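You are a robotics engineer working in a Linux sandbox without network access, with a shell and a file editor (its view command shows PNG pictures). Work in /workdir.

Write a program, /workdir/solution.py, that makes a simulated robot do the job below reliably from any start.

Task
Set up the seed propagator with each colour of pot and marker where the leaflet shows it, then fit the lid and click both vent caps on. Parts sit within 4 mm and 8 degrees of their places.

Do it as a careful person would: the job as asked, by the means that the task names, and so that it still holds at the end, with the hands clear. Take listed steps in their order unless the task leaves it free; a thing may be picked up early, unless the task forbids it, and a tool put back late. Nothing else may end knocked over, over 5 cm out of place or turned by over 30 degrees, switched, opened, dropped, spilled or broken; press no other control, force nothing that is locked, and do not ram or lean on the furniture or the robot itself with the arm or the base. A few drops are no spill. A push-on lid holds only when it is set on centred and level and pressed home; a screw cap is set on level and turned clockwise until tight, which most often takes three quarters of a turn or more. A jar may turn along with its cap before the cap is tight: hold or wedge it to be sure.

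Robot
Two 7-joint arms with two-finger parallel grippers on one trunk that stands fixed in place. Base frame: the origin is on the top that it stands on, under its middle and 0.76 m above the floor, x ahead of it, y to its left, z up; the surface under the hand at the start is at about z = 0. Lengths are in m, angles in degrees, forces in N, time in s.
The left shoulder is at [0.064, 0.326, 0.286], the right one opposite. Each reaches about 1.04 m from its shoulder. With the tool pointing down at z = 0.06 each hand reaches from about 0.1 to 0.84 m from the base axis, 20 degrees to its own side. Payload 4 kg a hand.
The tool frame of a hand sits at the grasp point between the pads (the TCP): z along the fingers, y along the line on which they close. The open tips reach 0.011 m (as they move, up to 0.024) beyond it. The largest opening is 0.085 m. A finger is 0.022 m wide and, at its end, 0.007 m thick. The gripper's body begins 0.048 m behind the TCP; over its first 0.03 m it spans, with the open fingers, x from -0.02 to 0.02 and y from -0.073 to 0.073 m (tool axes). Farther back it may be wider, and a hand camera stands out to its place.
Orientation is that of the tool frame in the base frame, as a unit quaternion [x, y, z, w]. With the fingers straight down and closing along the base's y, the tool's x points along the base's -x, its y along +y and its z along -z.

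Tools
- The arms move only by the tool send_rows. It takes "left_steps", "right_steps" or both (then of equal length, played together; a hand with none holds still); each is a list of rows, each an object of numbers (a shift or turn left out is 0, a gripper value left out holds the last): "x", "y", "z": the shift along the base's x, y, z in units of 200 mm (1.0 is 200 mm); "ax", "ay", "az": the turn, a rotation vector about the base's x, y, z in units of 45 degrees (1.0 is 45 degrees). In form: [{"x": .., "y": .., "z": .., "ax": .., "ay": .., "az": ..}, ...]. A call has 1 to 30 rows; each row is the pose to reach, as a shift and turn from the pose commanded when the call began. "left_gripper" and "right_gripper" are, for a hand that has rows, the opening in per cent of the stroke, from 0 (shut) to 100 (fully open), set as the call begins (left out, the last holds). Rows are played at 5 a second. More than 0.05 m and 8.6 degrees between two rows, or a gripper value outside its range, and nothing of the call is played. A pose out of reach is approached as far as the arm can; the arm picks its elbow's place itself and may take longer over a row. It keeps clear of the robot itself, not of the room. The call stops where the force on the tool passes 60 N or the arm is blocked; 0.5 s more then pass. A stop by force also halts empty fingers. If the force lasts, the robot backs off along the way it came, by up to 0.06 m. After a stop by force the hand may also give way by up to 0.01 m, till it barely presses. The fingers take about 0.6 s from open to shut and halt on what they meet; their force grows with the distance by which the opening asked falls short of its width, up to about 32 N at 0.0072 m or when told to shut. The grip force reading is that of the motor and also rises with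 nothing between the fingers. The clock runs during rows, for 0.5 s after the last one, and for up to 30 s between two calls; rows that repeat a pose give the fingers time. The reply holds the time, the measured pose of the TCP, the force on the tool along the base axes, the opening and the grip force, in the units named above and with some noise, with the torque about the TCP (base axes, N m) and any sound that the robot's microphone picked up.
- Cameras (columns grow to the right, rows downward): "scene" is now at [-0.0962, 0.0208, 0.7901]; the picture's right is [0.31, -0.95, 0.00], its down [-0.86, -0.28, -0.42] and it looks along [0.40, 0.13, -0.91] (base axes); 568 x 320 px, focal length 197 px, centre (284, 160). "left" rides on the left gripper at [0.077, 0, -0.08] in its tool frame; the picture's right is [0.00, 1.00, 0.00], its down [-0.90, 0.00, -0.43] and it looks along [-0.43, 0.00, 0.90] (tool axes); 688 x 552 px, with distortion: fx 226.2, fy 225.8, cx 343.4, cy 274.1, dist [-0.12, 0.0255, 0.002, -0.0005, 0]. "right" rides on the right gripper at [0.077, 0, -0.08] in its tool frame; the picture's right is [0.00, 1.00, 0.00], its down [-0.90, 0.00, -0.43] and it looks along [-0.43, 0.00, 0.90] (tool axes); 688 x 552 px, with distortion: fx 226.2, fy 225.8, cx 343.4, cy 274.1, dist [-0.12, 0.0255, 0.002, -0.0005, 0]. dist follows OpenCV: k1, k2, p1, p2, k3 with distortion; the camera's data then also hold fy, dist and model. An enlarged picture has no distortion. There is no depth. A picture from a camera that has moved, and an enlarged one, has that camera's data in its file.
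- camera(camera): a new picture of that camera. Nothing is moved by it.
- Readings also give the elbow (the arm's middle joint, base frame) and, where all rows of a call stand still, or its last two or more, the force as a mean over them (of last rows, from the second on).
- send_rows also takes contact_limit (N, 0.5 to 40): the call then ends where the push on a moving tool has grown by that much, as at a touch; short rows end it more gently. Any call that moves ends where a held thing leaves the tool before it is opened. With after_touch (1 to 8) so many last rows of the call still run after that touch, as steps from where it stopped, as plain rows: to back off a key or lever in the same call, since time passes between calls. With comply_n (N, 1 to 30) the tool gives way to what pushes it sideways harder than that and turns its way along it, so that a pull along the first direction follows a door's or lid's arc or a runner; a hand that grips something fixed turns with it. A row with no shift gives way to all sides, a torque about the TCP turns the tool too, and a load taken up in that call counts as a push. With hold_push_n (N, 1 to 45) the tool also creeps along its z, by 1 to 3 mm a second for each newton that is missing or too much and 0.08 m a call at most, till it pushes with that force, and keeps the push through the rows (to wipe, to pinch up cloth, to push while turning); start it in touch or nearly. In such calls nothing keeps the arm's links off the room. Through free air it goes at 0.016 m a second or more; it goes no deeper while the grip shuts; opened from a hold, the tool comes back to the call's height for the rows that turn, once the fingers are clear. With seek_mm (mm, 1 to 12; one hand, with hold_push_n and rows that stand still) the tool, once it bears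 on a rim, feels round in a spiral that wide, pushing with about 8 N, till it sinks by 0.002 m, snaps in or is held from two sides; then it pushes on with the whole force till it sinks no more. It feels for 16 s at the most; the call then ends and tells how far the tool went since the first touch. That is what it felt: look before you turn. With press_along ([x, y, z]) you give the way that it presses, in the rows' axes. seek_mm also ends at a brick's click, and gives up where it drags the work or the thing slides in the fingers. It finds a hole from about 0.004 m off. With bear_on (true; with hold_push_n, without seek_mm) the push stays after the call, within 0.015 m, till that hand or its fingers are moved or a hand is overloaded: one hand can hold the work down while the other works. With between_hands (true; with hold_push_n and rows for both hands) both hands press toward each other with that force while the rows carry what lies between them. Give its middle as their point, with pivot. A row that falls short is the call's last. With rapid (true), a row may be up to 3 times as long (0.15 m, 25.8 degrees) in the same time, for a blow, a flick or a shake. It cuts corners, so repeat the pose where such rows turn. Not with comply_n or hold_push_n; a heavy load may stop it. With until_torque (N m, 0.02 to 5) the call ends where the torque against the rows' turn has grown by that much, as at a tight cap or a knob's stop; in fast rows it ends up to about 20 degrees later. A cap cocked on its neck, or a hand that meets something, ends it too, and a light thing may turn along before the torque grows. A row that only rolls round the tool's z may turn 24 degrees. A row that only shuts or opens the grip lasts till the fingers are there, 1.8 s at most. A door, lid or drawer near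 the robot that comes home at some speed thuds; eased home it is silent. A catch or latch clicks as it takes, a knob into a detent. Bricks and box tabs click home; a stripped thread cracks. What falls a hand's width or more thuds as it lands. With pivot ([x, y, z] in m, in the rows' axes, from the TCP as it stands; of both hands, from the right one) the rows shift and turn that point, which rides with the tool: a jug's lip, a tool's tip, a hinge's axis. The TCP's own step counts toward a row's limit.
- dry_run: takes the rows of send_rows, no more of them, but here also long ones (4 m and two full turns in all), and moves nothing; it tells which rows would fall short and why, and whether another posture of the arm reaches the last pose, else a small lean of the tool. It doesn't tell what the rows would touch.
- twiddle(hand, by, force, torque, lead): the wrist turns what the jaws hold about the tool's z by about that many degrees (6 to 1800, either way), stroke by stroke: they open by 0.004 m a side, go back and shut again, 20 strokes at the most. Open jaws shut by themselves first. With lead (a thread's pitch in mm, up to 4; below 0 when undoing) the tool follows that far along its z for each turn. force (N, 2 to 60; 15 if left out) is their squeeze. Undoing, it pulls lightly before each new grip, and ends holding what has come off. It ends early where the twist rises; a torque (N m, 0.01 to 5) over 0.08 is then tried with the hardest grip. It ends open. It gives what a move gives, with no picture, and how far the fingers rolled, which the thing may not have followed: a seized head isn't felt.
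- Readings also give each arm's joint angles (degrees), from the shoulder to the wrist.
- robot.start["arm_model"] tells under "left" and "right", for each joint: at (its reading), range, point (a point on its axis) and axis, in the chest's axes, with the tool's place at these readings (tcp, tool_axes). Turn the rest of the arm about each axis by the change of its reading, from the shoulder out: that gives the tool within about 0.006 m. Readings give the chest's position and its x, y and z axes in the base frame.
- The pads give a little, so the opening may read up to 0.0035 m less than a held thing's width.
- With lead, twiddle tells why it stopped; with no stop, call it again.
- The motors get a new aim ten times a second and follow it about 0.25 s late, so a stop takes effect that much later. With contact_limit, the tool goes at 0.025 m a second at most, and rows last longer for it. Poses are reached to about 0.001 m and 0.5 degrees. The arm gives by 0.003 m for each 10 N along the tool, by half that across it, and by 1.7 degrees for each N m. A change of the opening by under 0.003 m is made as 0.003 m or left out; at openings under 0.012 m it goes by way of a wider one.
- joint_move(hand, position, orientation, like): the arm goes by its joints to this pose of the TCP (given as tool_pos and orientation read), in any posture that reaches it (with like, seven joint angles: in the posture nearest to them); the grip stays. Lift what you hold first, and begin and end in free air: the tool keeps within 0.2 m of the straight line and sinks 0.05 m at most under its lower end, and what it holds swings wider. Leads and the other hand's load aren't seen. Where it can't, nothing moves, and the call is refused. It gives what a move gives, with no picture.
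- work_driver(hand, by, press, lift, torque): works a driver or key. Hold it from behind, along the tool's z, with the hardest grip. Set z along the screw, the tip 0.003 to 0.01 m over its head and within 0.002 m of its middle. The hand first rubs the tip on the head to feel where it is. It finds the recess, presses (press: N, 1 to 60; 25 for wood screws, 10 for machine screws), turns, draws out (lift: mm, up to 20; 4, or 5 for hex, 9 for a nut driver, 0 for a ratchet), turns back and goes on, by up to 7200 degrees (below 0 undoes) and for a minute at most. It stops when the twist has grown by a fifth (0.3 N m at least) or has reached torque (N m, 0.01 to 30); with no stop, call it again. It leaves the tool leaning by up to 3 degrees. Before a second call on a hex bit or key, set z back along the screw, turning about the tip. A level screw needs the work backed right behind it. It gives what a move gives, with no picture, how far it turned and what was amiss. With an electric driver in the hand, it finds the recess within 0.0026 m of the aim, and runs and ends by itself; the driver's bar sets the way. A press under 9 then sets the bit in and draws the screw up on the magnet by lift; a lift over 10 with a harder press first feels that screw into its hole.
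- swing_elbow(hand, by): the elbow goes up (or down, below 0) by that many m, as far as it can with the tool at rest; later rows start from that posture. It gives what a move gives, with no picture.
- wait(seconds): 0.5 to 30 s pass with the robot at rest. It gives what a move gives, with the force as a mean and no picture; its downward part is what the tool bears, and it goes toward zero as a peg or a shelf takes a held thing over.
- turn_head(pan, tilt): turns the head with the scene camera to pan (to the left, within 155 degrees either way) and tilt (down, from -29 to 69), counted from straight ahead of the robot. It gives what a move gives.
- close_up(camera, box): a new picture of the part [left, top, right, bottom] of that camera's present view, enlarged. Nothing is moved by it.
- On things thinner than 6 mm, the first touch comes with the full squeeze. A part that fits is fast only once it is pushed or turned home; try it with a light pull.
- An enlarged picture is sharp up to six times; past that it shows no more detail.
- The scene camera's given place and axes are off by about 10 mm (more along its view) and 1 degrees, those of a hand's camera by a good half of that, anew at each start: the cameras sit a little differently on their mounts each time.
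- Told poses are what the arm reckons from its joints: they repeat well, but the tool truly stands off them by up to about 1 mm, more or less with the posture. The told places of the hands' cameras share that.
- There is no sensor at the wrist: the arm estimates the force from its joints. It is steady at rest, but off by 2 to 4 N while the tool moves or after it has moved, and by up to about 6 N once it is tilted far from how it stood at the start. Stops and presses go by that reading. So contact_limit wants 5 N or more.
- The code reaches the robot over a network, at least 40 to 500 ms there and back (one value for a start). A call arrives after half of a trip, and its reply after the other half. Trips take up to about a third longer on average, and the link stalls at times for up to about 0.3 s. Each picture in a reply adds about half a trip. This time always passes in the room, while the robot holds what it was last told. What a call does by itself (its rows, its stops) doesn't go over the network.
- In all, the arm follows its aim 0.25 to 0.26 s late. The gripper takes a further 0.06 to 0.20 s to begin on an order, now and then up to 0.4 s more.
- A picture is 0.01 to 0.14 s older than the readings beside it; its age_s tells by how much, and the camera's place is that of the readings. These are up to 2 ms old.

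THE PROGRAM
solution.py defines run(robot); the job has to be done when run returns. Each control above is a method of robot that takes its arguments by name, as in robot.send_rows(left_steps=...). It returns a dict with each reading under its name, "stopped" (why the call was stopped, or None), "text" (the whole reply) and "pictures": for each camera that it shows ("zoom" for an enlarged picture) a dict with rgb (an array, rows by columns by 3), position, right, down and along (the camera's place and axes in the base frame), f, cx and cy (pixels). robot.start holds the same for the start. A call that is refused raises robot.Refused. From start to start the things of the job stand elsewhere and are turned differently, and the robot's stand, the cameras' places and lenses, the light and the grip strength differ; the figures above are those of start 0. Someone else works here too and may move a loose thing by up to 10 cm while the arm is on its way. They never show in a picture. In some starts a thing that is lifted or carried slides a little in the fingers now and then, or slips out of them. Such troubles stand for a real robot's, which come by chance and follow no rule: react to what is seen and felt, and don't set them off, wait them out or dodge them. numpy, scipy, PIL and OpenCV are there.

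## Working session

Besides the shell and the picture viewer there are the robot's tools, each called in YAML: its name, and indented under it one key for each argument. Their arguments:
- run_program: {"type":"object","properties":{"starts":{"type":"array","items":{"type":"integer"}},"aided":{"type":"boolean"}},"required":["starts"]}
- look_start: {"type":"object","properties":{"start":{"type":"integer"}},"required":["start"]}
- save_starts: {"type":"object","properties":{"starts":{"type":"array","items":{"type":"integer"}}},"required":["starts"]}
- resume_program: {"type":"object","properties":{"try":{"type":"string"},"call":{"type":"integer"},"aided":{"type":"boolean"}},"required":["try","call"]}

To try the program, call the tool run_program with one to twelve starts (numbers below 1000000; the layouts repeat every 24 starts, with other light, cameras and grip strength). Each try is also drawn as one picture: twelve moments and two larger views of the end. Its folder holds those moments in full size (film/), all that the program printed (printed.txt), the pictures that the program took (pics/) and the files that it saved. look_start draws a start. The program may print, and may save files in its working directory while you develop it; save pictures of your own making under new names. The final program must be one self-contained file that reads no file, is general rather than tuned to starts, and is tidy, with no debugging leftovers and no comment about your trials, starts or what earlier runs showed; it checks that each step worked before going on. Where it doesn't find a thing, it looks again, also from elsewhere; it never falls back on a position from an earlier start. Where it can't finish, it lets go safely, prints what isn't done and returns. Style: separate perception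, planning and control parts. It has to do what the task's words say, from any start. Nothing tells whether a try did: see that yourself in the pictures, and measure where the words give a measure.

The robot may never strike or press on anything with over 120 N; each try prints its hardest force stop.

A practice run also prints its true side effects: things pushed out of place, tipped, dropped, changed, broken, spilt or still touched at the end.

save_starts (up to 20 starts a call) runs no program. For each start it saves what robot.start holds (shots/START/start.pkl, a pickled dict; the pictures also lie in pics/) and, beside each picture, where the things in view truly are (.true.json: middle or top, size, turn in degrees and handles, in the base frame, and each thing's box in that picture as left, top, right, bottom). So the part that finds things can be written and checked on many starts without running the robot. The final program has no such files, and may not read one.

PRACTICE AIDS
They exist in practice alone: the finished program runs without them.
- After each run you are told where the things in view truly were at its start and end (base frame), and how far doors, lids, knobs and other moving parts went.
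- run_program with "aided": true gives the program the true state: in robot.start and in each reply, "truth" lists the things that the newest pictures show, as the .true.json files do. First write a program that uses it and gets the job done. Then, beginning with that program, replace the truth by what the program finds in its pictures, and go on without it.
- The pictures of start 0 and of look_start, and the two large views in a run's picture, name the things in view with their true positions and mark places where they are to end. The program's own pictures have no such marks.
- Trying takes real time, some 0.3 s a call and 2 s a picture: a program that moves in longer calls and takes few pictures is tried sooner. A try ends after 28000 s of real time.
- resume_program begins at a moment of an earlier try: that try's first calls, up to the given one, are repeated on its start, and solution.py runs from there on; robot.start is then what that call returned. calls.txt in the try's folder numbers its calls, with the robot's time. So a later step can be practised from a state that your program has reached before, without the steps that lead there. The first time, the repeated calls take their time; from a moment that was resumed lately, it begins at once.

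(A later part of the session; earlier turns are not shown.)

```bash
cd /workdir; cat src/f_eyes.py src/h_control.py; cat dev/trace.py dev/x3.py dev/x4.py
```

```text
def evened(shape, frame):
    """The pose of a round thing that leans, turned about its axis until its y is level."""
    across = np.cross(Z, frame[:3, 2])
    if shape.round and np.linalg.norm(across) > 0.2:
        return pose(np.c_[np.cross(unit(across), frame[:3, 2]), unit(across), frame[:3, 2]], frame[:3, 3])
    return frame


def mirrored(shape, frame, eye):
    """The pose that has the same outline from the eye, but with near and far exchanged."""
    middle = move(frame, shape.middle)
    ray = unit(middle - eye)
    return turned_about(frame, pose(np.eye(3) - 2 * np.outer(ray, ray)), middle) @ np.diag([1, -1, 1, 1])


def motion(shape, old, new):
    """The least motion that takes a thing from one pose to one that looks like the other."""
    if shape.round:
        return shift(*new[:3, 3]) @ aligning(old[:3, 2], new[:3, 2]) @ shift(*-old[:3, 3])
    return max((new @ spin @ inverse(old) for spin in shape.turns), key=np.trace)


def misfit(shape, frame, goal):
    """How far a thing's middle is from where the goal has it, and by what angle it is turned from it."""
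    offset = np.linalg.norm(move(frame, shape.middle) - move(goal, shape.middle))
    return offset, np.linalg.norm(to_twist(motion(shape, frame, goal))[3:])


def within(shape, frame, goal, distance, angle):
    offset, turned = misfit(shape, frame, goal)
    return offset < distance and turned < angle


def grounded(frame, upward, tilt):
    """The prior for a thing at this pose that slides and turns freely on a level top, but rises and tips only so much."""
    return restrained(frame, shift(*frame[:3, 3]), (0.03, 0.03, upward), (tilt, tilt, 0.6))


def best_of(fits):
    """The first of the fits that leaves no doubt, or else the best."""
    seen = []
    for found in fits:
        if found.good and found.quality > 0.84:
            return found
        seen.append(found)
    return max(seen, key=lambda entry: (entry.good, entry.quality))


class Eyes:
    """Takes pictures with the cameras on the hands, and finds things in them."""

    def __init__(self, machine, bench):
        self.machine, self.bench = machine, bench
        self.lenses = {arm: machine.robot.start["pictures"][arm.side] for arm in machine.arms}
        self.cameras = {arm: inverse(arm.frame) @ Picture(self.lenses[arm]).told for arm in machine.arms}
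        self.gains = {arm: Picture(self.lenses[arm]).white_balance() for arm in machine.arms}
        self.mounts = {arm: np.eye(4) for arm in machine.arms}

    def picture(self, arm, data):
        screens = [body for other in self.machine.arms for body in other.bodies()[:-1 if other is arm else None]]
        return Picture(data, self.mounts[arm], [MAST] + screens, self.gains[arm])

    def wide(self, arm):
        return self.picture(arm, self.machine.call("camera", camera=arm.side)["pictures"][arm.side])

    def close(self, arm, points, margin=0.015):
        """An enlarged picture of the points and so much round them."""
        lens, local = self.lenses[arm], move(inverse(arm.frame @ self.cameras[arm] @ self.mounts[arm]), points)
        flat = np.clip(local[:, :2] / np.maximum(local[:, 2:], 0.01), -1.5, 1.5)
        square = dots(flat, flat)[:, None]
        pixels = lens["f"] * flat * (1 + lens["dist"][0] * square + lens["dist"][1] * square ** 2) + (lens["cx"], lens["cy"])
        size = np.array(lens["rgb"].shape[1::-1])
        spread = np.ptp(pixels, axis=0) + 2 * margin * lens["f"] / np.median(local[:, 2])
        extent = size * np.clip(np.max(spread / size), 1 / 6, 0.8)
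        corner = np.clip((pixels.min(axis=0) + pixels.max(axis=0) - extent) / 2, 0, size - extent)
        reply = self.machine.call("close_up", camera=arm.side, box=[int(n) for n in (*corner, *(corner + extent))])
        return self.picture(arm, reply["pictures"]["zoom"])

    def screens(self, thing):
        """The things that may hide this one."""
        return self.bench.bodies([thing, *self.bench.boards, *(other for other in self.bench.things if other.lost)])

    def fit(self, thing, pictures, frame, prior, reach):
        screens = self.screens(thing)
        if thing.shape is MARKER and thing.carrier not in self.machine.arms and tilt_of(frame) < 20 * DEG:
            screens.append(Body("holder", frame, [HOLDER]))
        return fit(thing.shape, thing.colour, frame, pictures, screens, prior, reach)

    def resting(self, thing, pictures, frame, reach, upward):
        """Fits a thing that rests near this pose, about so far above or below it at most; level, if it seems to be."""
        shape = thing.shape
        found = self.fit(thing, pictures, frame, grounded(frame, upward, (0.3 if shape.reach > 0.1 else 4) * DEG), reach)
        found.frame = evened(shape, found.frame)
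        level = squared(found.frame, shape.middle)
        if found.quality > 0.3 and misfit(shape, level, found.frame)[1] < 5 * DEG:
            again = self.fit(thing, pictures, level, grounded(level, upward, 0.1 * DEG), 1.5 * MM)
            again.frame = squared(again.frame, shape.middle)
            if again.quality > found.quality - 0.1:
                again.good |= found.good
                return again
        return found

    def askew(self, thing, pictures, frames):
        """Fits of a thing that may lean on another: from these poses, then from round about the best fit so far."""
        shape, fits = thing.shape, []
        tip = np.clip(15 * MM / shape.reach, 8 * DEG, 20 * DEG)
        for _ in range(3 if frames and shape.slants else 0):
            for frame in frames + [mirrored(shape, frame, pictures[0].eye) for frame in frames]:
                for reach in max(shape.reach / 8, 8 * MM) * np.array([1, 0.4]):
                    found = self.fit(thing, pictures, frame, grounded(frame, 15 * MM, 15 * DEG), reach)
                    frame = found.frame = evened(shape, found.frame)
                fits.append(found)
                yield found
            best = max(fits, key=lambda entry: entry.quality)
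            if best.quality < 0.4:
                return
            frames = [best.frame @ turned_about(np.eye(4), turn(axis, sign * tip), shape.middle)
                      for axis in (X, Z if shape is MARKER else Y) for sign in (-1, 1)]

    def locate(self, thing, pictures, reach=8 * MM):
        """Measures a thing near where it is thought to rest, and tells whether it is there."""
        found = best_of(self.resting(thing, pictures, thing.frame, share * reach, 2 * MM) for share in (1, 0.4, 2))
        if not found.good:
            found = best_of(itertools.chain([found], self.askew(thing, pictures, [thing.frame])))
        thing.lost = not found.good
        if found.good:
            thing.frame = found.frame
        return found.good

    def check(self, thing, arm, reach=8 * MM):
        return self.locate(thing, [self.close(arm, thing.corners)], reach)

    def on_top(self, thing, frame, eye):
        """The pose moved toward the eye until the thing is no longer sunk into what it may have fallen on."""
        bench = self.bench
        under = [other.body() for other in (bench.base, bench.lid, *bench.boards) if not other.lost]
        frames = np.array([shift(*step * unit(eye - frame[:3, 3])) @ frame for step in np.arange(0, 0.15, 0.004)])
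        points = move(frames, thing.shape.surface)
        free = np.all([body.distance(points, 0).min(axis=1) > -2 * MM for body in under], axis=0)
        return frames[np.argmax(free)] if under and thing.shape.reach < 0.1 else frame

    def places(self, thing, picture, thorough):
        """For each place where a wide picture may show a lost thing, the poses in which its outline suits."""
        bench, shape = self.bench, thing.shape
        known = [other for other in bench.things if not other.lost]
        alike = [other.body() for other in known if other.colour == thing.colour or other is bench.leaflet
                 or (other is bench.lid and thing.colour == "white")]
        screens = [other.body() for other in known if other not in bench.boards]
        levels = [(shape.floor, shape.rests + shape.slants * thorough)]
        levels += [(floor, shape.rests) for floor in PERCHES if thorough and shape.reach < 0.1]
        for floor, ways in levels:
            for place in search(shape, ways, floor, thing.colour, picture, screens, alike):
                if shape is BASE:
                    place += [frame @ turn(Z, np.pi) for frame in place[:2]]
                if shape.round:
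                    middle = shift(*move(place[0], shape.middle)[:2], floor)
                    place += [middle @ rest for rest in shape.rests if abs(rest[2, 2]) > 0.999]
                yield [self.on_top(thing, frame, picture.eye) for frame in place]

    def candidates(self, thing, picture, thorough):
        """Those of the places where its edges suit too, each with some poses, the likeliest first."""
        shape = thing.shape
        for place in self.places(thing, picture, thorough):
            guesses = [self.resting(thing, [picture], frame, max(shape.reach / 8, 8 * MM), shape.floor + MM) for frame in place]
            guesses.sort(key=lambda guess: -guess.quality)
            if guesses[0].quality > 0.35 and self.in_sight(thing, picture, guesses[0].frame):
                yield [guess.frame for guess in guesses] + place

    def in_sight(self, thing, picture, frame):
        """Whether enough of a thing at this pose would show to tell it from anything else."""
        points = move(frame, thing.shape.surface)
        edge_on = thing.shape is MARKER and abs(unit(move(inverse(frame), picture.eye) - MARKER.middle)[1]) < 0.2
        return points[:, 2].min() > -0.012 and not edge_on and picture.shows(points, self.screens(thing)).mean() > 0.4

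    def confirm(self, thing, zoom, frames, thorough):
        """The pose, if any, in which an enlarged picture shows a thing near one of these."""
        fits = (self.resting(thing, [zoom], frame, 8 * MM, thing.shape.floor + MM) for frame in frames)
        found = best_of(itertools.chain(fits, self.askew(thing, [zoom], frames[:3 * thorough])))
        return found.frame if found.good and found.tint > 0.3 and self.in_sight(thing, zoom, found.frame) else None

    def spot(self, thing, arm, picture, thorough):
        """Searches a wide picture for a lost thing, if thorough also for one that leans. Tells whether it is found."""
        for frames in self.candidates(thing, picture, thorough):
            frame = self.confirm(thing, self.close(arm, move(frames[0], thing.shape.corners)), frames, thorough)
            if frame is not None:
                thing.frame, thing.lost = frame, False
                return True
        return False

    def held(self, arm, pictures):
        """Measures the thing in a hand, which may have slid or swung. Returns its pose in the tool's frame."""
        thing, pinch = arm.load, arm.frame @ arm.hold.pinch
        start = thing.frame
        guesses = [start] + [turned_about(start, turn(pinch[:3, 1], angle * DEG), pinch[:3, 3]) for angle in (9, -9, 20, -20, 35, -35)]
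        guesses += [raised(guess, -drop) for drop in (6 * MM, 12 * MM) for guess in guesses[:3]]
        slack = (np.array([3, 1, 3]) * MM, np.array([2, 5, 2]) * DEG)
        trials = [(start, 2 * MM)] + [(guess, 5 * MM) for guess in guesses]
        best = best_of(self.fit(thing, pictures, guess, restrained(guess, pinch, *slack), reach) for guess, reach in trials)
        if not best.good:
            raise Trouble(f"the {thing.name} cannot be made out in the hand")
        return inverse(arm.frame) @ best.frame

    def anchored(self, arm, anchor, thing):
        """A picture of a thing whose camera is put right by a second one, of an anchor whose pose is known."""
        reference, picture = self.close(arm, anchor.corners), self.close(arm, thing.corners)
        found = self.fit(anchor, [reference], anchor.frame, restrained(anchor.frame, shift(*anchor.middle), 2 * MM, 0.2 * DEG), 5 * MM)
        if found.good:
            picture.frame = anchor.frame @ inverse(found.frame) @ picture.frame
        return picture

    def read_leaflet(self, arm):
        """The colours for the rings and for the slots, each None if it cannot be read."""
        page = self.bench.leaflet.frame
        picture = self.close(arm, move(page, PANELS))
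        return [read_panel(picture, page, panel) for panel in (POT_PANEL, MARKER_PANEL)]

    def calibrate(self, arm, pictures):
        """Finds how the camera sits on a hand from its pictures of the base. Tells whether they all agree."""
        base, sights = self.bench.base, []
        for picture in pictures:
            offsets = np.r_[np.zeros((1, 3)), 0.02 * compass(8), 0.04 * compass(8)]
            found = best_of(self.fit(base, [picture], shift(*offset) @ base.frame, LOOSE, 16 * MM) for offset in offsets)
            if found.good:
                spread = np.linalg.inv(found.information + LOOSE) + np.linalg.inv(stiffness(0.3 * MM, 0.06 * DEG))
                sights.append((picture.told, inverse(picture.frame) @ found.frame, np.linalg.cholesky(np.linalg.inv(spread)).T))
        if len(sights) < 3:
            return False

        def misses(values):
            return [to_twist(inverse(told @ from_twist(values[6:]) @ seen) @ base.frame @ from_twist(values[:6])) for told, seen, _ in sights]

        def residuals(values):
            frame = base.frame @ from_twist(values[:6])
            priors = [frame[2:3, 3] / (0.7 * MM), frame[:2, 2] / (0.1 * DEG), values[6:9] / (7 * MM), values[9:] / (0.7 * DEG)]
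            return np.concatenate(priors + [sight[2] @ miss for sight, miss in zip(sights, misses(values))])

        values = least_squares(residuals, np.zeros(12), loss="soft_l1", f_scale=2, x_scale=MM).x
        if max(np.linalg.norm(miss[:2]) for miss in misses(values)) > 2 * MM:
            return False
        base.frame, self.mounts[arm] = squared(base.frame @ from_twist(values[:6]), BASE.middle), from_twist(values[6:])
        return True


# ======================================================================================
# Control
# ======================================================================================

class Machine:
    """The robot's controls; each reply updates what is known of both arms, and the sounds heard so far."""

    def __init__(self, robot):
        self.robot, self.heard = robot, []
        chest = pose(np.transpose(robot.start["chest axes"]), robot.start["chest position"])
        self.arms = [Arm(self, side, Chain(robot.start["arm_model"][side], chest)) for side in ("left", "right")]
        for arm in self.arms:
            arm.note(robot.start)

    def call(self, control, **arguments):
        try:
            reply = getattr(self.robot, control)(**arguments)
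        except self.robot.Refused as refusal:
            raise Trouble(f"{control} was refused: {refusal}") from refusal
        self.heard.append(str(reply.get("heard")))
        for arm in self.arms:
            arm.note(reply)
< truncated lines 268-276 >
... machine, side, chain):
        self.machine, self.side, self.chain = machine, side, chain
        self.frame = self.joints = self.opening = self.load = self.hold = None

    @property
    def other(self):
        return next(arm for arm in self.machine.arms if arm is not self)

    def note(self, reply):
        if f"{self.side}_tool_pos" in reply:
            self.frame = pose(Rotation.from_quat(reply[f"{self.side}_orientation"]).as_matrix(), reply[f"{self.side}_tool_pos"])
            self.joints = np.radians(reply[f"{self.side}_joint angles"])
            self.opening = np.clip(reply[f"{self.side}_grip_width"], 0, WIDEST)

    def mind_load(self):
        if self.load is not None and self.opening < self.hold.narrowest:
            thing, self.load = self.load, None
            thing.ride_on(None)
            thing.lost = thing.fallen = True
            raise Trouble(f"the {thing.name} has slipped from the fingers")

    def bodies(self, joints=None):
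        """The column, the links and the hand, now or in a given posture; the camera's case comes last."""
        tools, points, _ = self.chain.forward((self.joints if joints is None else joints)[None])
        tool = self.frame if joints is None else tools[0]
        corners = [self.chain.shoulder * (1, 1, 0), *points[0, [1, 3, 5]], move(tool, -0.22 * Z)]
        links = [rod(f"{self.side} arm", a, b, 0.052) for a, b in zip(corners, corners[1:])]
        return links + [Body(f"{self.side} hand", tool, solids)
                        for solids in (pads(self.opening) + knuckles(self.opening) + HOUSING, [CAMERA_CASE])]

    def _send(self, twists, **options):
        scale = np.repeat([0.2, 45 * DEG], 3)
        rows = [dict(zip(("x", "y", "z", "ax", "ay", "az"), (twist / scale).tolist())) for twist in twists]
        return self.machine.call("send_rows", **{f"{self.side}_steps": rows}, **options)

    def slide(self, target, step=0.025, **options):
        """Goes straight to a pose, so far with each row. Returns why it stopped short, or None."""
        twist = np.r_[target[:3, 3] - self.frame[:3, 3], to_twist(target @ inverse(self.frame))[3:]]
        count = int(np.clip(max(np.linalg.norm(twist[:3]) / step, np.linalg.norm(twist[3:]) / (5 * DEG)) + 1, 1, 29))
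        return self._send([twist * min(row / count, 1) for row in range(1, count + 2)], **options)["stopped"]

    def grip(self, opening):
        self._send([np.zeros(6)] * 2, **{f"{self.side}_gripper": float(np.clip(100 * opening / WIDEST, 0, 100))})

    def seize(self, thing, hold):
        """Shuts the fingers on a thing and makes sure that they stand as wide as it is."""
        self.grip(hold.width - 12 * MM)
        if not hold.narrowest < self.opening < hold.width + 3 * MM:
            raise Trouble(f"the fingers do not close on the {thing.name}")
        self.load, self.hold, self.other.load = thing, hold, None
        thing.ride_on(self)

    def release(self):
        if self.load is not None:
            self.load.ride_on(None)
        self.load = None
        self.grip(self.hold.width + 2 * PUT_GAP)

    def push(self, force, rows=8, **options):
        """Presses straight down with so many newtons."""
        self._send([np.zeros(6)] * rows, hold_push_n=force, press_along=[0, 0, -1], **options)

    def follow(self, route):
        """Goes through these postures, by legs short enough for the arm to take them as they were planned."""
        for posture in route:
            legs = int(np.max(np.abs(posture - self.joints) / (np.array([60, 40, 60, 40, 60, 60, 100]) * DEG))) + 1
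            if np.abs(posture - self.joints).max() < 0.2 * DEG:
                continue
            for joints in np.linspace(self.joints, posture, legs + 1)[1:]:
                tool = self.chain.forward(joints[None])[0][0]
                reply = self.machine.call("joint_move", hand=self.side, position=tool[:3, 3].tolist(),
                                          orientation=Rotation.from_matrix(tool[:3, :3]).as_quat().tolist(),
                                          like=np.degrees(joints).tolist())
                if reply["stopped"]:
                    raise Trouble(f"the {self.side} arm stopped on its way: {reply['stopped']}")


# ---- dev tracing
import pickle as _pk, time as _t, copy as _copy
np.set_printoptions(precision=1, suppress=True, linewidth=200)
def yaw_of(T): return np.arctan2(T[1, 0], T[0, 0])
def tw(T): return to_twist(T) / np.repeat([MM, DEG], 3)
TRUTH = {}; _S = dict(clock=0, calls=0, t0=_t.time(), job=None, n=0)
MK = dict(kale='blue', pea='red', lettuce='yellow', leek='white')
_print = print
LIMIT = 1500
class _Late(Exception): pass
_run = run
def run(robot):
    try: _run(robot)
    except _Late: print('TIME LIMIT')
def say(*a):
    with open('log.txt', 'a') as f: _print(f"[{_S['calls']} {_S['clock']:.0f}s {_t.time() - _S['t0']:.0f}r]", *a, file=f)
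def print(*a):
    say('**', *a)
    if not a[0].startswith('Trying'): _print(*a)
def _eat(reply):
    tr = reply.get('truth')
    if tr:
        tr = tr['things'] if isinstance(tr, dict) else tr
        caps = [t for t in tr if t['name'] == 'vent cap']
        for t in tr:
            n = t['name']
            n = n.split()[0] + ' pot' if n.endswith('seed pot') else MK[n.split()[0]] + ' marker' if 'marker' in n else {'propagator base': 'base', 'propagator lid': 'lid', 'seed pot board': 'board 1', 'lid board': 'board 2'}.get(n, n)
            if n != 'vent cap':
                job = _S['job']
                if n in TRUTH and job and np.linalg.norm(np.subtract(t['centre'], TRUTH[n]['centre'])) > .004 and not any(a.load and a.load.name == n for a in job.arms):
                    say('  TRUTH moved', n, TRUTH[n]['centre'], '->', t['centre'], t.get('tilt'))
                TRUTH[n] = t
        if caps: TRUTH['caps'] = caps if len(caps) > 1 else caps + sorted(TRUTH.get('caps', []), key=lambda t: -np.linalg.norm(np.subtract(t['centre'], caps[0]['centre'])))[:1]
def truth_of(th, frame=None):
    mid = move(th.frame if frame is None else frame, th.shape.middle)
    c = TRUTH.get('caps', []) if th.shape is CAP else [TRUTH[k] for k in ('board 1', 'board 2') if k in TRUTH] if th.shape is BOARD else [TRUTH[th.name]] if th.name in TRUTH else []
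    return min(c, key=lambda t: np.linalg.norm(mid - t['centre']), default=None)
def err(th, frame=None):
    frame = th.frame if frame is None else frame
    if frame is None: return ''
    t = truth_of(th, frame)
    mid = move(frame, th.shape.middle)
    if not t: return f"at {mid / MM} tilt {tilt_of(frame) / DEG:.1f} yaw {yaw_of(frame) / DEG:.1f}"
    return f"err {(mid - t['centre']) / MM} tilt {tilt_of(frame) / DEG:.1f}/{t.get('tilt')}" + ('' if th.shape.round else f" yaw {yaw_of(frame) / DEG:.1f}/{t.get('yaw')}")
def _wrap(cls, name):
    def deco(f):
        orig = getattr(cls, name)
        setattr(cls, name, lambda self, *a, **k: f(orig, self, *a, **k))
    return deco
@_wrap(Job, '__init__')
def _(o, s, robot): o(s, robot); _S['job'] = s; _eat(robot.start)
@_wrap(Machine, '__init__')
def _(o, s, robot):
    class R:
        start, Refused = robot.start, robot.Refused
        def __getattr__(r, name):
            def f(**k):
                try: reply = getattr(robot, name)(**k)
                except robot.Refused:
                    _S['calls'] += 1; job = _S['job']
                    if name == 'joint_move':
                        a = [a for a in job.arms if a.side == k['hand']][0]; bs = job.planner.obstacles(a, now=True); r = clearances(a.chain, np.linspace(a.joints, np.radians(k['like']), 12), bs, [a.opening], ample=.1)
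                        say('  REFUSED', a.side, np.degrees(a.joints), np.array(k['like']), np.array(k['position']) / MM, [(n, round(x[-1] / MM), round(x.min() / MM)) for n, x in zip([b.name for b in bs] + ['self'], r) if x.min() < .06 and ('arm' in n or 'hand' in n or n in ('self', 'mast'))])
                    raise
                _S['calls'] += 1; _S['clock'] = reply.get('clock', _S['clock']); _S['reply'] = reply; _eat(reply)
                if _S['clock'] > LIMIT: raise _Late()
                if reply.get('stopped') and 'as much as was asked' not in reply['stopped']: say('  STOP', name, reply['stopped'][:160])
                if reply.get('heard'): say('  HEARD', reply['heard'])
                return reply
            return f
    o(s, R())
@_wrap(Eyes, 'picture')
def _(o, s, arm, data):
    p = o(s, arm, data); p.number = _S['calls']
    d = {k: v for k, v in data.items() if k != 'rgb'}; d['png'] = cv2.imencode('.png', np.ascontiguousarray(data['rgb'][:, :, :3]))[1]
    _pk.dump(dict(data=d, side=arm.side, mount=s.mounts[arm], arms={a.side: (a.frame, a.joints, a.opening, a.load and a.load.name) for a in s.machine.arms},
                  things={t.name: (t.frame, t.lost) for t in s.bench.things}, holders=[h.frame for h in s.bench.holders], ends=s.bench.ends, truth=dict(TRUTH)), open(f"p{_S['calls']:04d}.pkl", 'wb'))
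    return p
_last = {}
@_wrap(Eyes, 'fit')
def _(o, s, thing, *a, **k):
    f = o(s, thing, *a, **k); _last['best'] = max(_last.get('best', 0), f.quality); _last['f'] = f; _last['n'] = _last.get('n', 0) + 1
    return f
@_wrap(Eyes, 'locate')
def _(o, s, thing, *a, **k):
    r = o(s, thing, *a, **k); say('  locate', thing.name, r, f"q{_last['f'].quality:.2f} t{_last['f'].tint:.2f} n{_last['f'].count}", err(thing, _last['f'].frame)); return r
@_wrap(Eyes, 'spot')
def _(o, s, thing, *a):
    c = _S['calls']; r = o(s, thing, *a)
    if not thing.lost or c != _S['calls']: say('  spot', thing.name, 'MISS' if thing.lost else err(thing), 'zooms', _S['calls'] - c)
    return r
@_wrap(Eyes, 'held')
def _(o, s, arm, pics):
    _last.clear(); local = arm.load.local
    try: r = o(s, arm, pics)
    except Trouble: say('  held FAILED', _last.get('best'), err(arm.load)); raise
    say('  held', f"q{_last['best']:.2f} t{_last['f'].tint:.2f} n{_last['f'].count} fits {_last['n']}", 'change', tw(inverse(local) @ r), err(arm.load, arm.frame @ r)); return r
@_wrap(Eyes, 'calibrate')
def _(o, s, arm, pics): r = o(s, arm, pics); say('calibrate', arm.side, r, tw(s.mounts[arm]), err(s.bench.base)); return r
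@_wrap(Eyes, 'read_leaflet')
def _(o, s, arm): r = o(s, arm); say('leaflet', r, 'ends', s.bench.ends); return r
@_wrap(Job, 'scan')
def _(o, s, point, way, things, **k): say('scan', point / MM, way, [t.name for t in things if t.lost][:4]); return o(s, point, way, things, **k)
@_wrap(Job, 'take')
def _(o, s, thing, seat): say('take', thing.name, 'to', seat.host and seat.host.name, seat.frame[:3, 3] / MM); return o(s, thing, seat)
@_wrap(Arm, 'seize')
def _(o, s, thing, hold):
    try: return o(s, thing, hold)
    finally: say('  seize', s.side, f"lean {hold.lean / DEG:.0f} tool tilt {180 - tilt_of(s.frame) / DEG:.0f} open {s.opening / MM:.1f} N {_S['reply'][s.side + '_finger_force']}")
@_wrap(Job, 'lower')
def _(o, s, arm, seat): _S['seat'] = seat; say('  near', tw(inverse(seat.frame) @ arm.load.frame)); return o(s, arm, seat)
@_wrap(Arm, 'push')
def _(o, s, force, **k):
    o(s, force, **k); say('  push', force, k or '', tw(inverse(_S['seat'].frame) @ s.load.frame) if s.load else s.frame[:3, 3] / MM, _S['reply'][s.side + '_ft_force'])
@_wrap(Job, 'put')
def _(o, s, arm, seat):
    t = arm.load; o(s, arm, seat); m = misfit(t.shape, t.frame, seat.frame); say('PLACED', t.name, f"{m[0] / MM:.1f} mm {m[1] / DEG:.1f} deg")
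@_wrap(Job, 'inspect')
def _(o, s, things):
    r = o(s, things); say('INSPECT', r, [(round(m[0] / MM, 1), round(m[1] / DEG, 1)) for m in (np.array(misfit(t.shape, t.frame, s.seats[t].frame)).tolist() for t in things)]); return r
@_wrap(Planner, 'handover')
def _(o, s, giver, goal):
    r = o(s, giver, goal); say('HANDOVER', giver.load.name, 'from', giver.side, r and f"to w{r[1].hold.width / MM:.0f} l{r[1].hold.lean / DEG:.0f} cost {r[1].cost:.0f}"); return r
@_wrap(Planner, 'drag')
def _(o, s, thing):
    r = o(s, thing); say('DRAG', thing.name, thing.middle / MM, f'tilt {tilt_of(thing.frame) / DEG:.0f}', r and (r.arm.side, r.stroke[:2] / MM, round(180 - tilt_of(r.tool) / DEG), round(r.cost))); return r
@_wrap(Planner, 'grasp')
def _(o, s, *a, **k):
    r = o(s, *a, **k); say('  grasp', r and f"{r.arm.side} w{r.hold.width / MM:.0f} gap {(r.opening - r.hold.width) / 2 / MM:.1f} cost {r.cost:.0f}"); return r


# ---- dev: fault injection, lets parts fall on their way to test the recovery
LIMIT = 2000
_D = dict(rng=None, left=None)
@_wrap(Job, 'line_up')
def _(o, s, arm, seat):
    if _D['rng'] is None:
        _D['rng'] = np.random.default_rng(int(abs(s.machine.robot.start['left_tool_pos'][0]) * 1e4 + s.machine.robot.start['pictures']['left']['rgb'].sum()))
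        r, b = _D['rng'], s.bench
        _D['left'] = {t.name for t in [*r.choice(list(b.pots.values()), 2, False), *r.choice(list(b.markers.values()), 2, False), r.choice(b.caps)]} | ({'lid'} if r.random() < .5 else set())
    thing = arm.load
    if thing.name in _D['left'] and seat.host is not None:
        plan = s.planner.delivery(arm, seat)
        if plan:
            _D['left'].discard(thing.name)
            for other in s.arms:
                if other is not arm: s.park(other)
            route = [arm.joints] + s.planner.route(arm, plan[1]); u = _D['rng'].uniform(0, len(route) - 1); i = int(u)
            arm.follow(route[1:i + 1] + [route[i] + (u - i) * (route[i + 1] - route[i])])
            say('  DROP', thing.name, thing.middle / MM, f'{u:.2f}')
            w = arm.hold.width; arm.grip(w + 10 * MM); arm.grip(w - 12 * MM)
    return o(s, arm, seat)


# ---- dev: fault injection: one pot or marker, the lid and one cap fall; each but the lid is then dragged once
LIMIT = 1900
_D = dict(rng=None, left=None, drag=set())
@_wrap(Job, 'line_up')
def _(o, s, arm, seat):
    if _D['rng'] is None:
        _D['rng'] = np.random.default_rng(int(abs(s.machine.robot.start['left_tool_pos'][0]) * 1e4 + s.machine.robot.start['pictures']['left']['rgb'].sum()))
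        r, b = _D['rng'], s.bench
        _D['left'] = {t.name for t in [r.choice(b.contents), r.choice(b.caps), b.lid]}
    thing = arm.load
    if thing.name in _D['left'] and seat.host is not None:
        plan = s.planner.delivery(arm, seat)
        if plan:
            _D['left'].discard(thing.name)
            if thing.shape is not LID: _D['drag'].add(thing.name)
            for other in s.arms:
                if other is not arm: s.park(other)
            route = [arm.joints] + s.planner.route(arm, plan[1]); u = _D['rng'].uniform(0, len(route) - 1); i = int(u)
            arm.follow(route[1:i + 1] + [route[i] + (u - i) * (route[i + 1] - route[i])])
            say('  DROP', thing.name, thing.middle / MM, f'{u:.2f}')
            w = arm.hold.width; arm.grip(w + 10 * MM); arm.grip(w - 12 * MM)
    return o(s, arm, seat)
@_wrap(Job, 'take')
def _(o, s, thing, seat):
    if thing.name in _D['drag'] and thing.middle[2] < .06:
        _D['drag'].discard(thing.name); s.drag(thing); raise Trouble('dragged for the test')
    return o(s, thing, seat)
```

```bash
cd /workdir; cat dev/build.py; python3 dev/build.py dev/trace.py; tail -5 solution.py | cut -c1-150; python3 -m pyflakes dev/sol.py 2>/dev/null | head; cat dev/story.sh; ls runs | tail -3; df -h /workdir | tail -1
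```

```text
import glob,sys
parts=[open(f).read() for f in sorted(glob.glob('/workdir/src/*.py'))]
code=''.join(parts)
open('/workdir/dev/sol.py','w').write(code)
if len(sys.argv)>1:
    extra=''.join('\n'+open(f).read() for f in sys.argv[1:] if f!='final')
    open('/workdir/solution.py','w').write(code+extra)
def _(o, s, thing):
    r = o(s, thing); say('DRAG', thing.name, thing.middle / MM, f'tilt {tilt_of(thing.frame) / DEG:.0f}', r and (r.arm.side, r.stroke[:2] / MM, round(
@_wrap(Planner, 'grasp')
def _(o, s, *a, **k):
    r = o(s, *a, **k); say('  grasp', r and f"{r.arm.side} w{r.hold.width / MM:.0f} gap {(r.opening - r.hold.width) / 2 / MM:.1f} cost {r.cost:.0f}");
#!/bin/bash
# story.sh run [lines]: troubles, drops and placings, repeats folded
echo "== $1"; grep "\*\*\|DROP\|DRAG\|HANDOVER\|REFUSED\|STOP\|TRUTH${3:+\|PLACED}" /workdir/runs/$1/log.txt | sed 's/ [0-9]*r\]/]/; s/; the commanded pose.*//; s/Trying again: //' | cut -c1-140 | awk '{k=$0; sub(/^\[[^]]*\]/,"",k); if(k==p){c++} else {if(c)print "      x" c+1; print; c=0}; p=k}' | head -${2:-30}
015_start134
015_start137
015_start140
/dev/vda        252G  9.1G   73G  12% /
```

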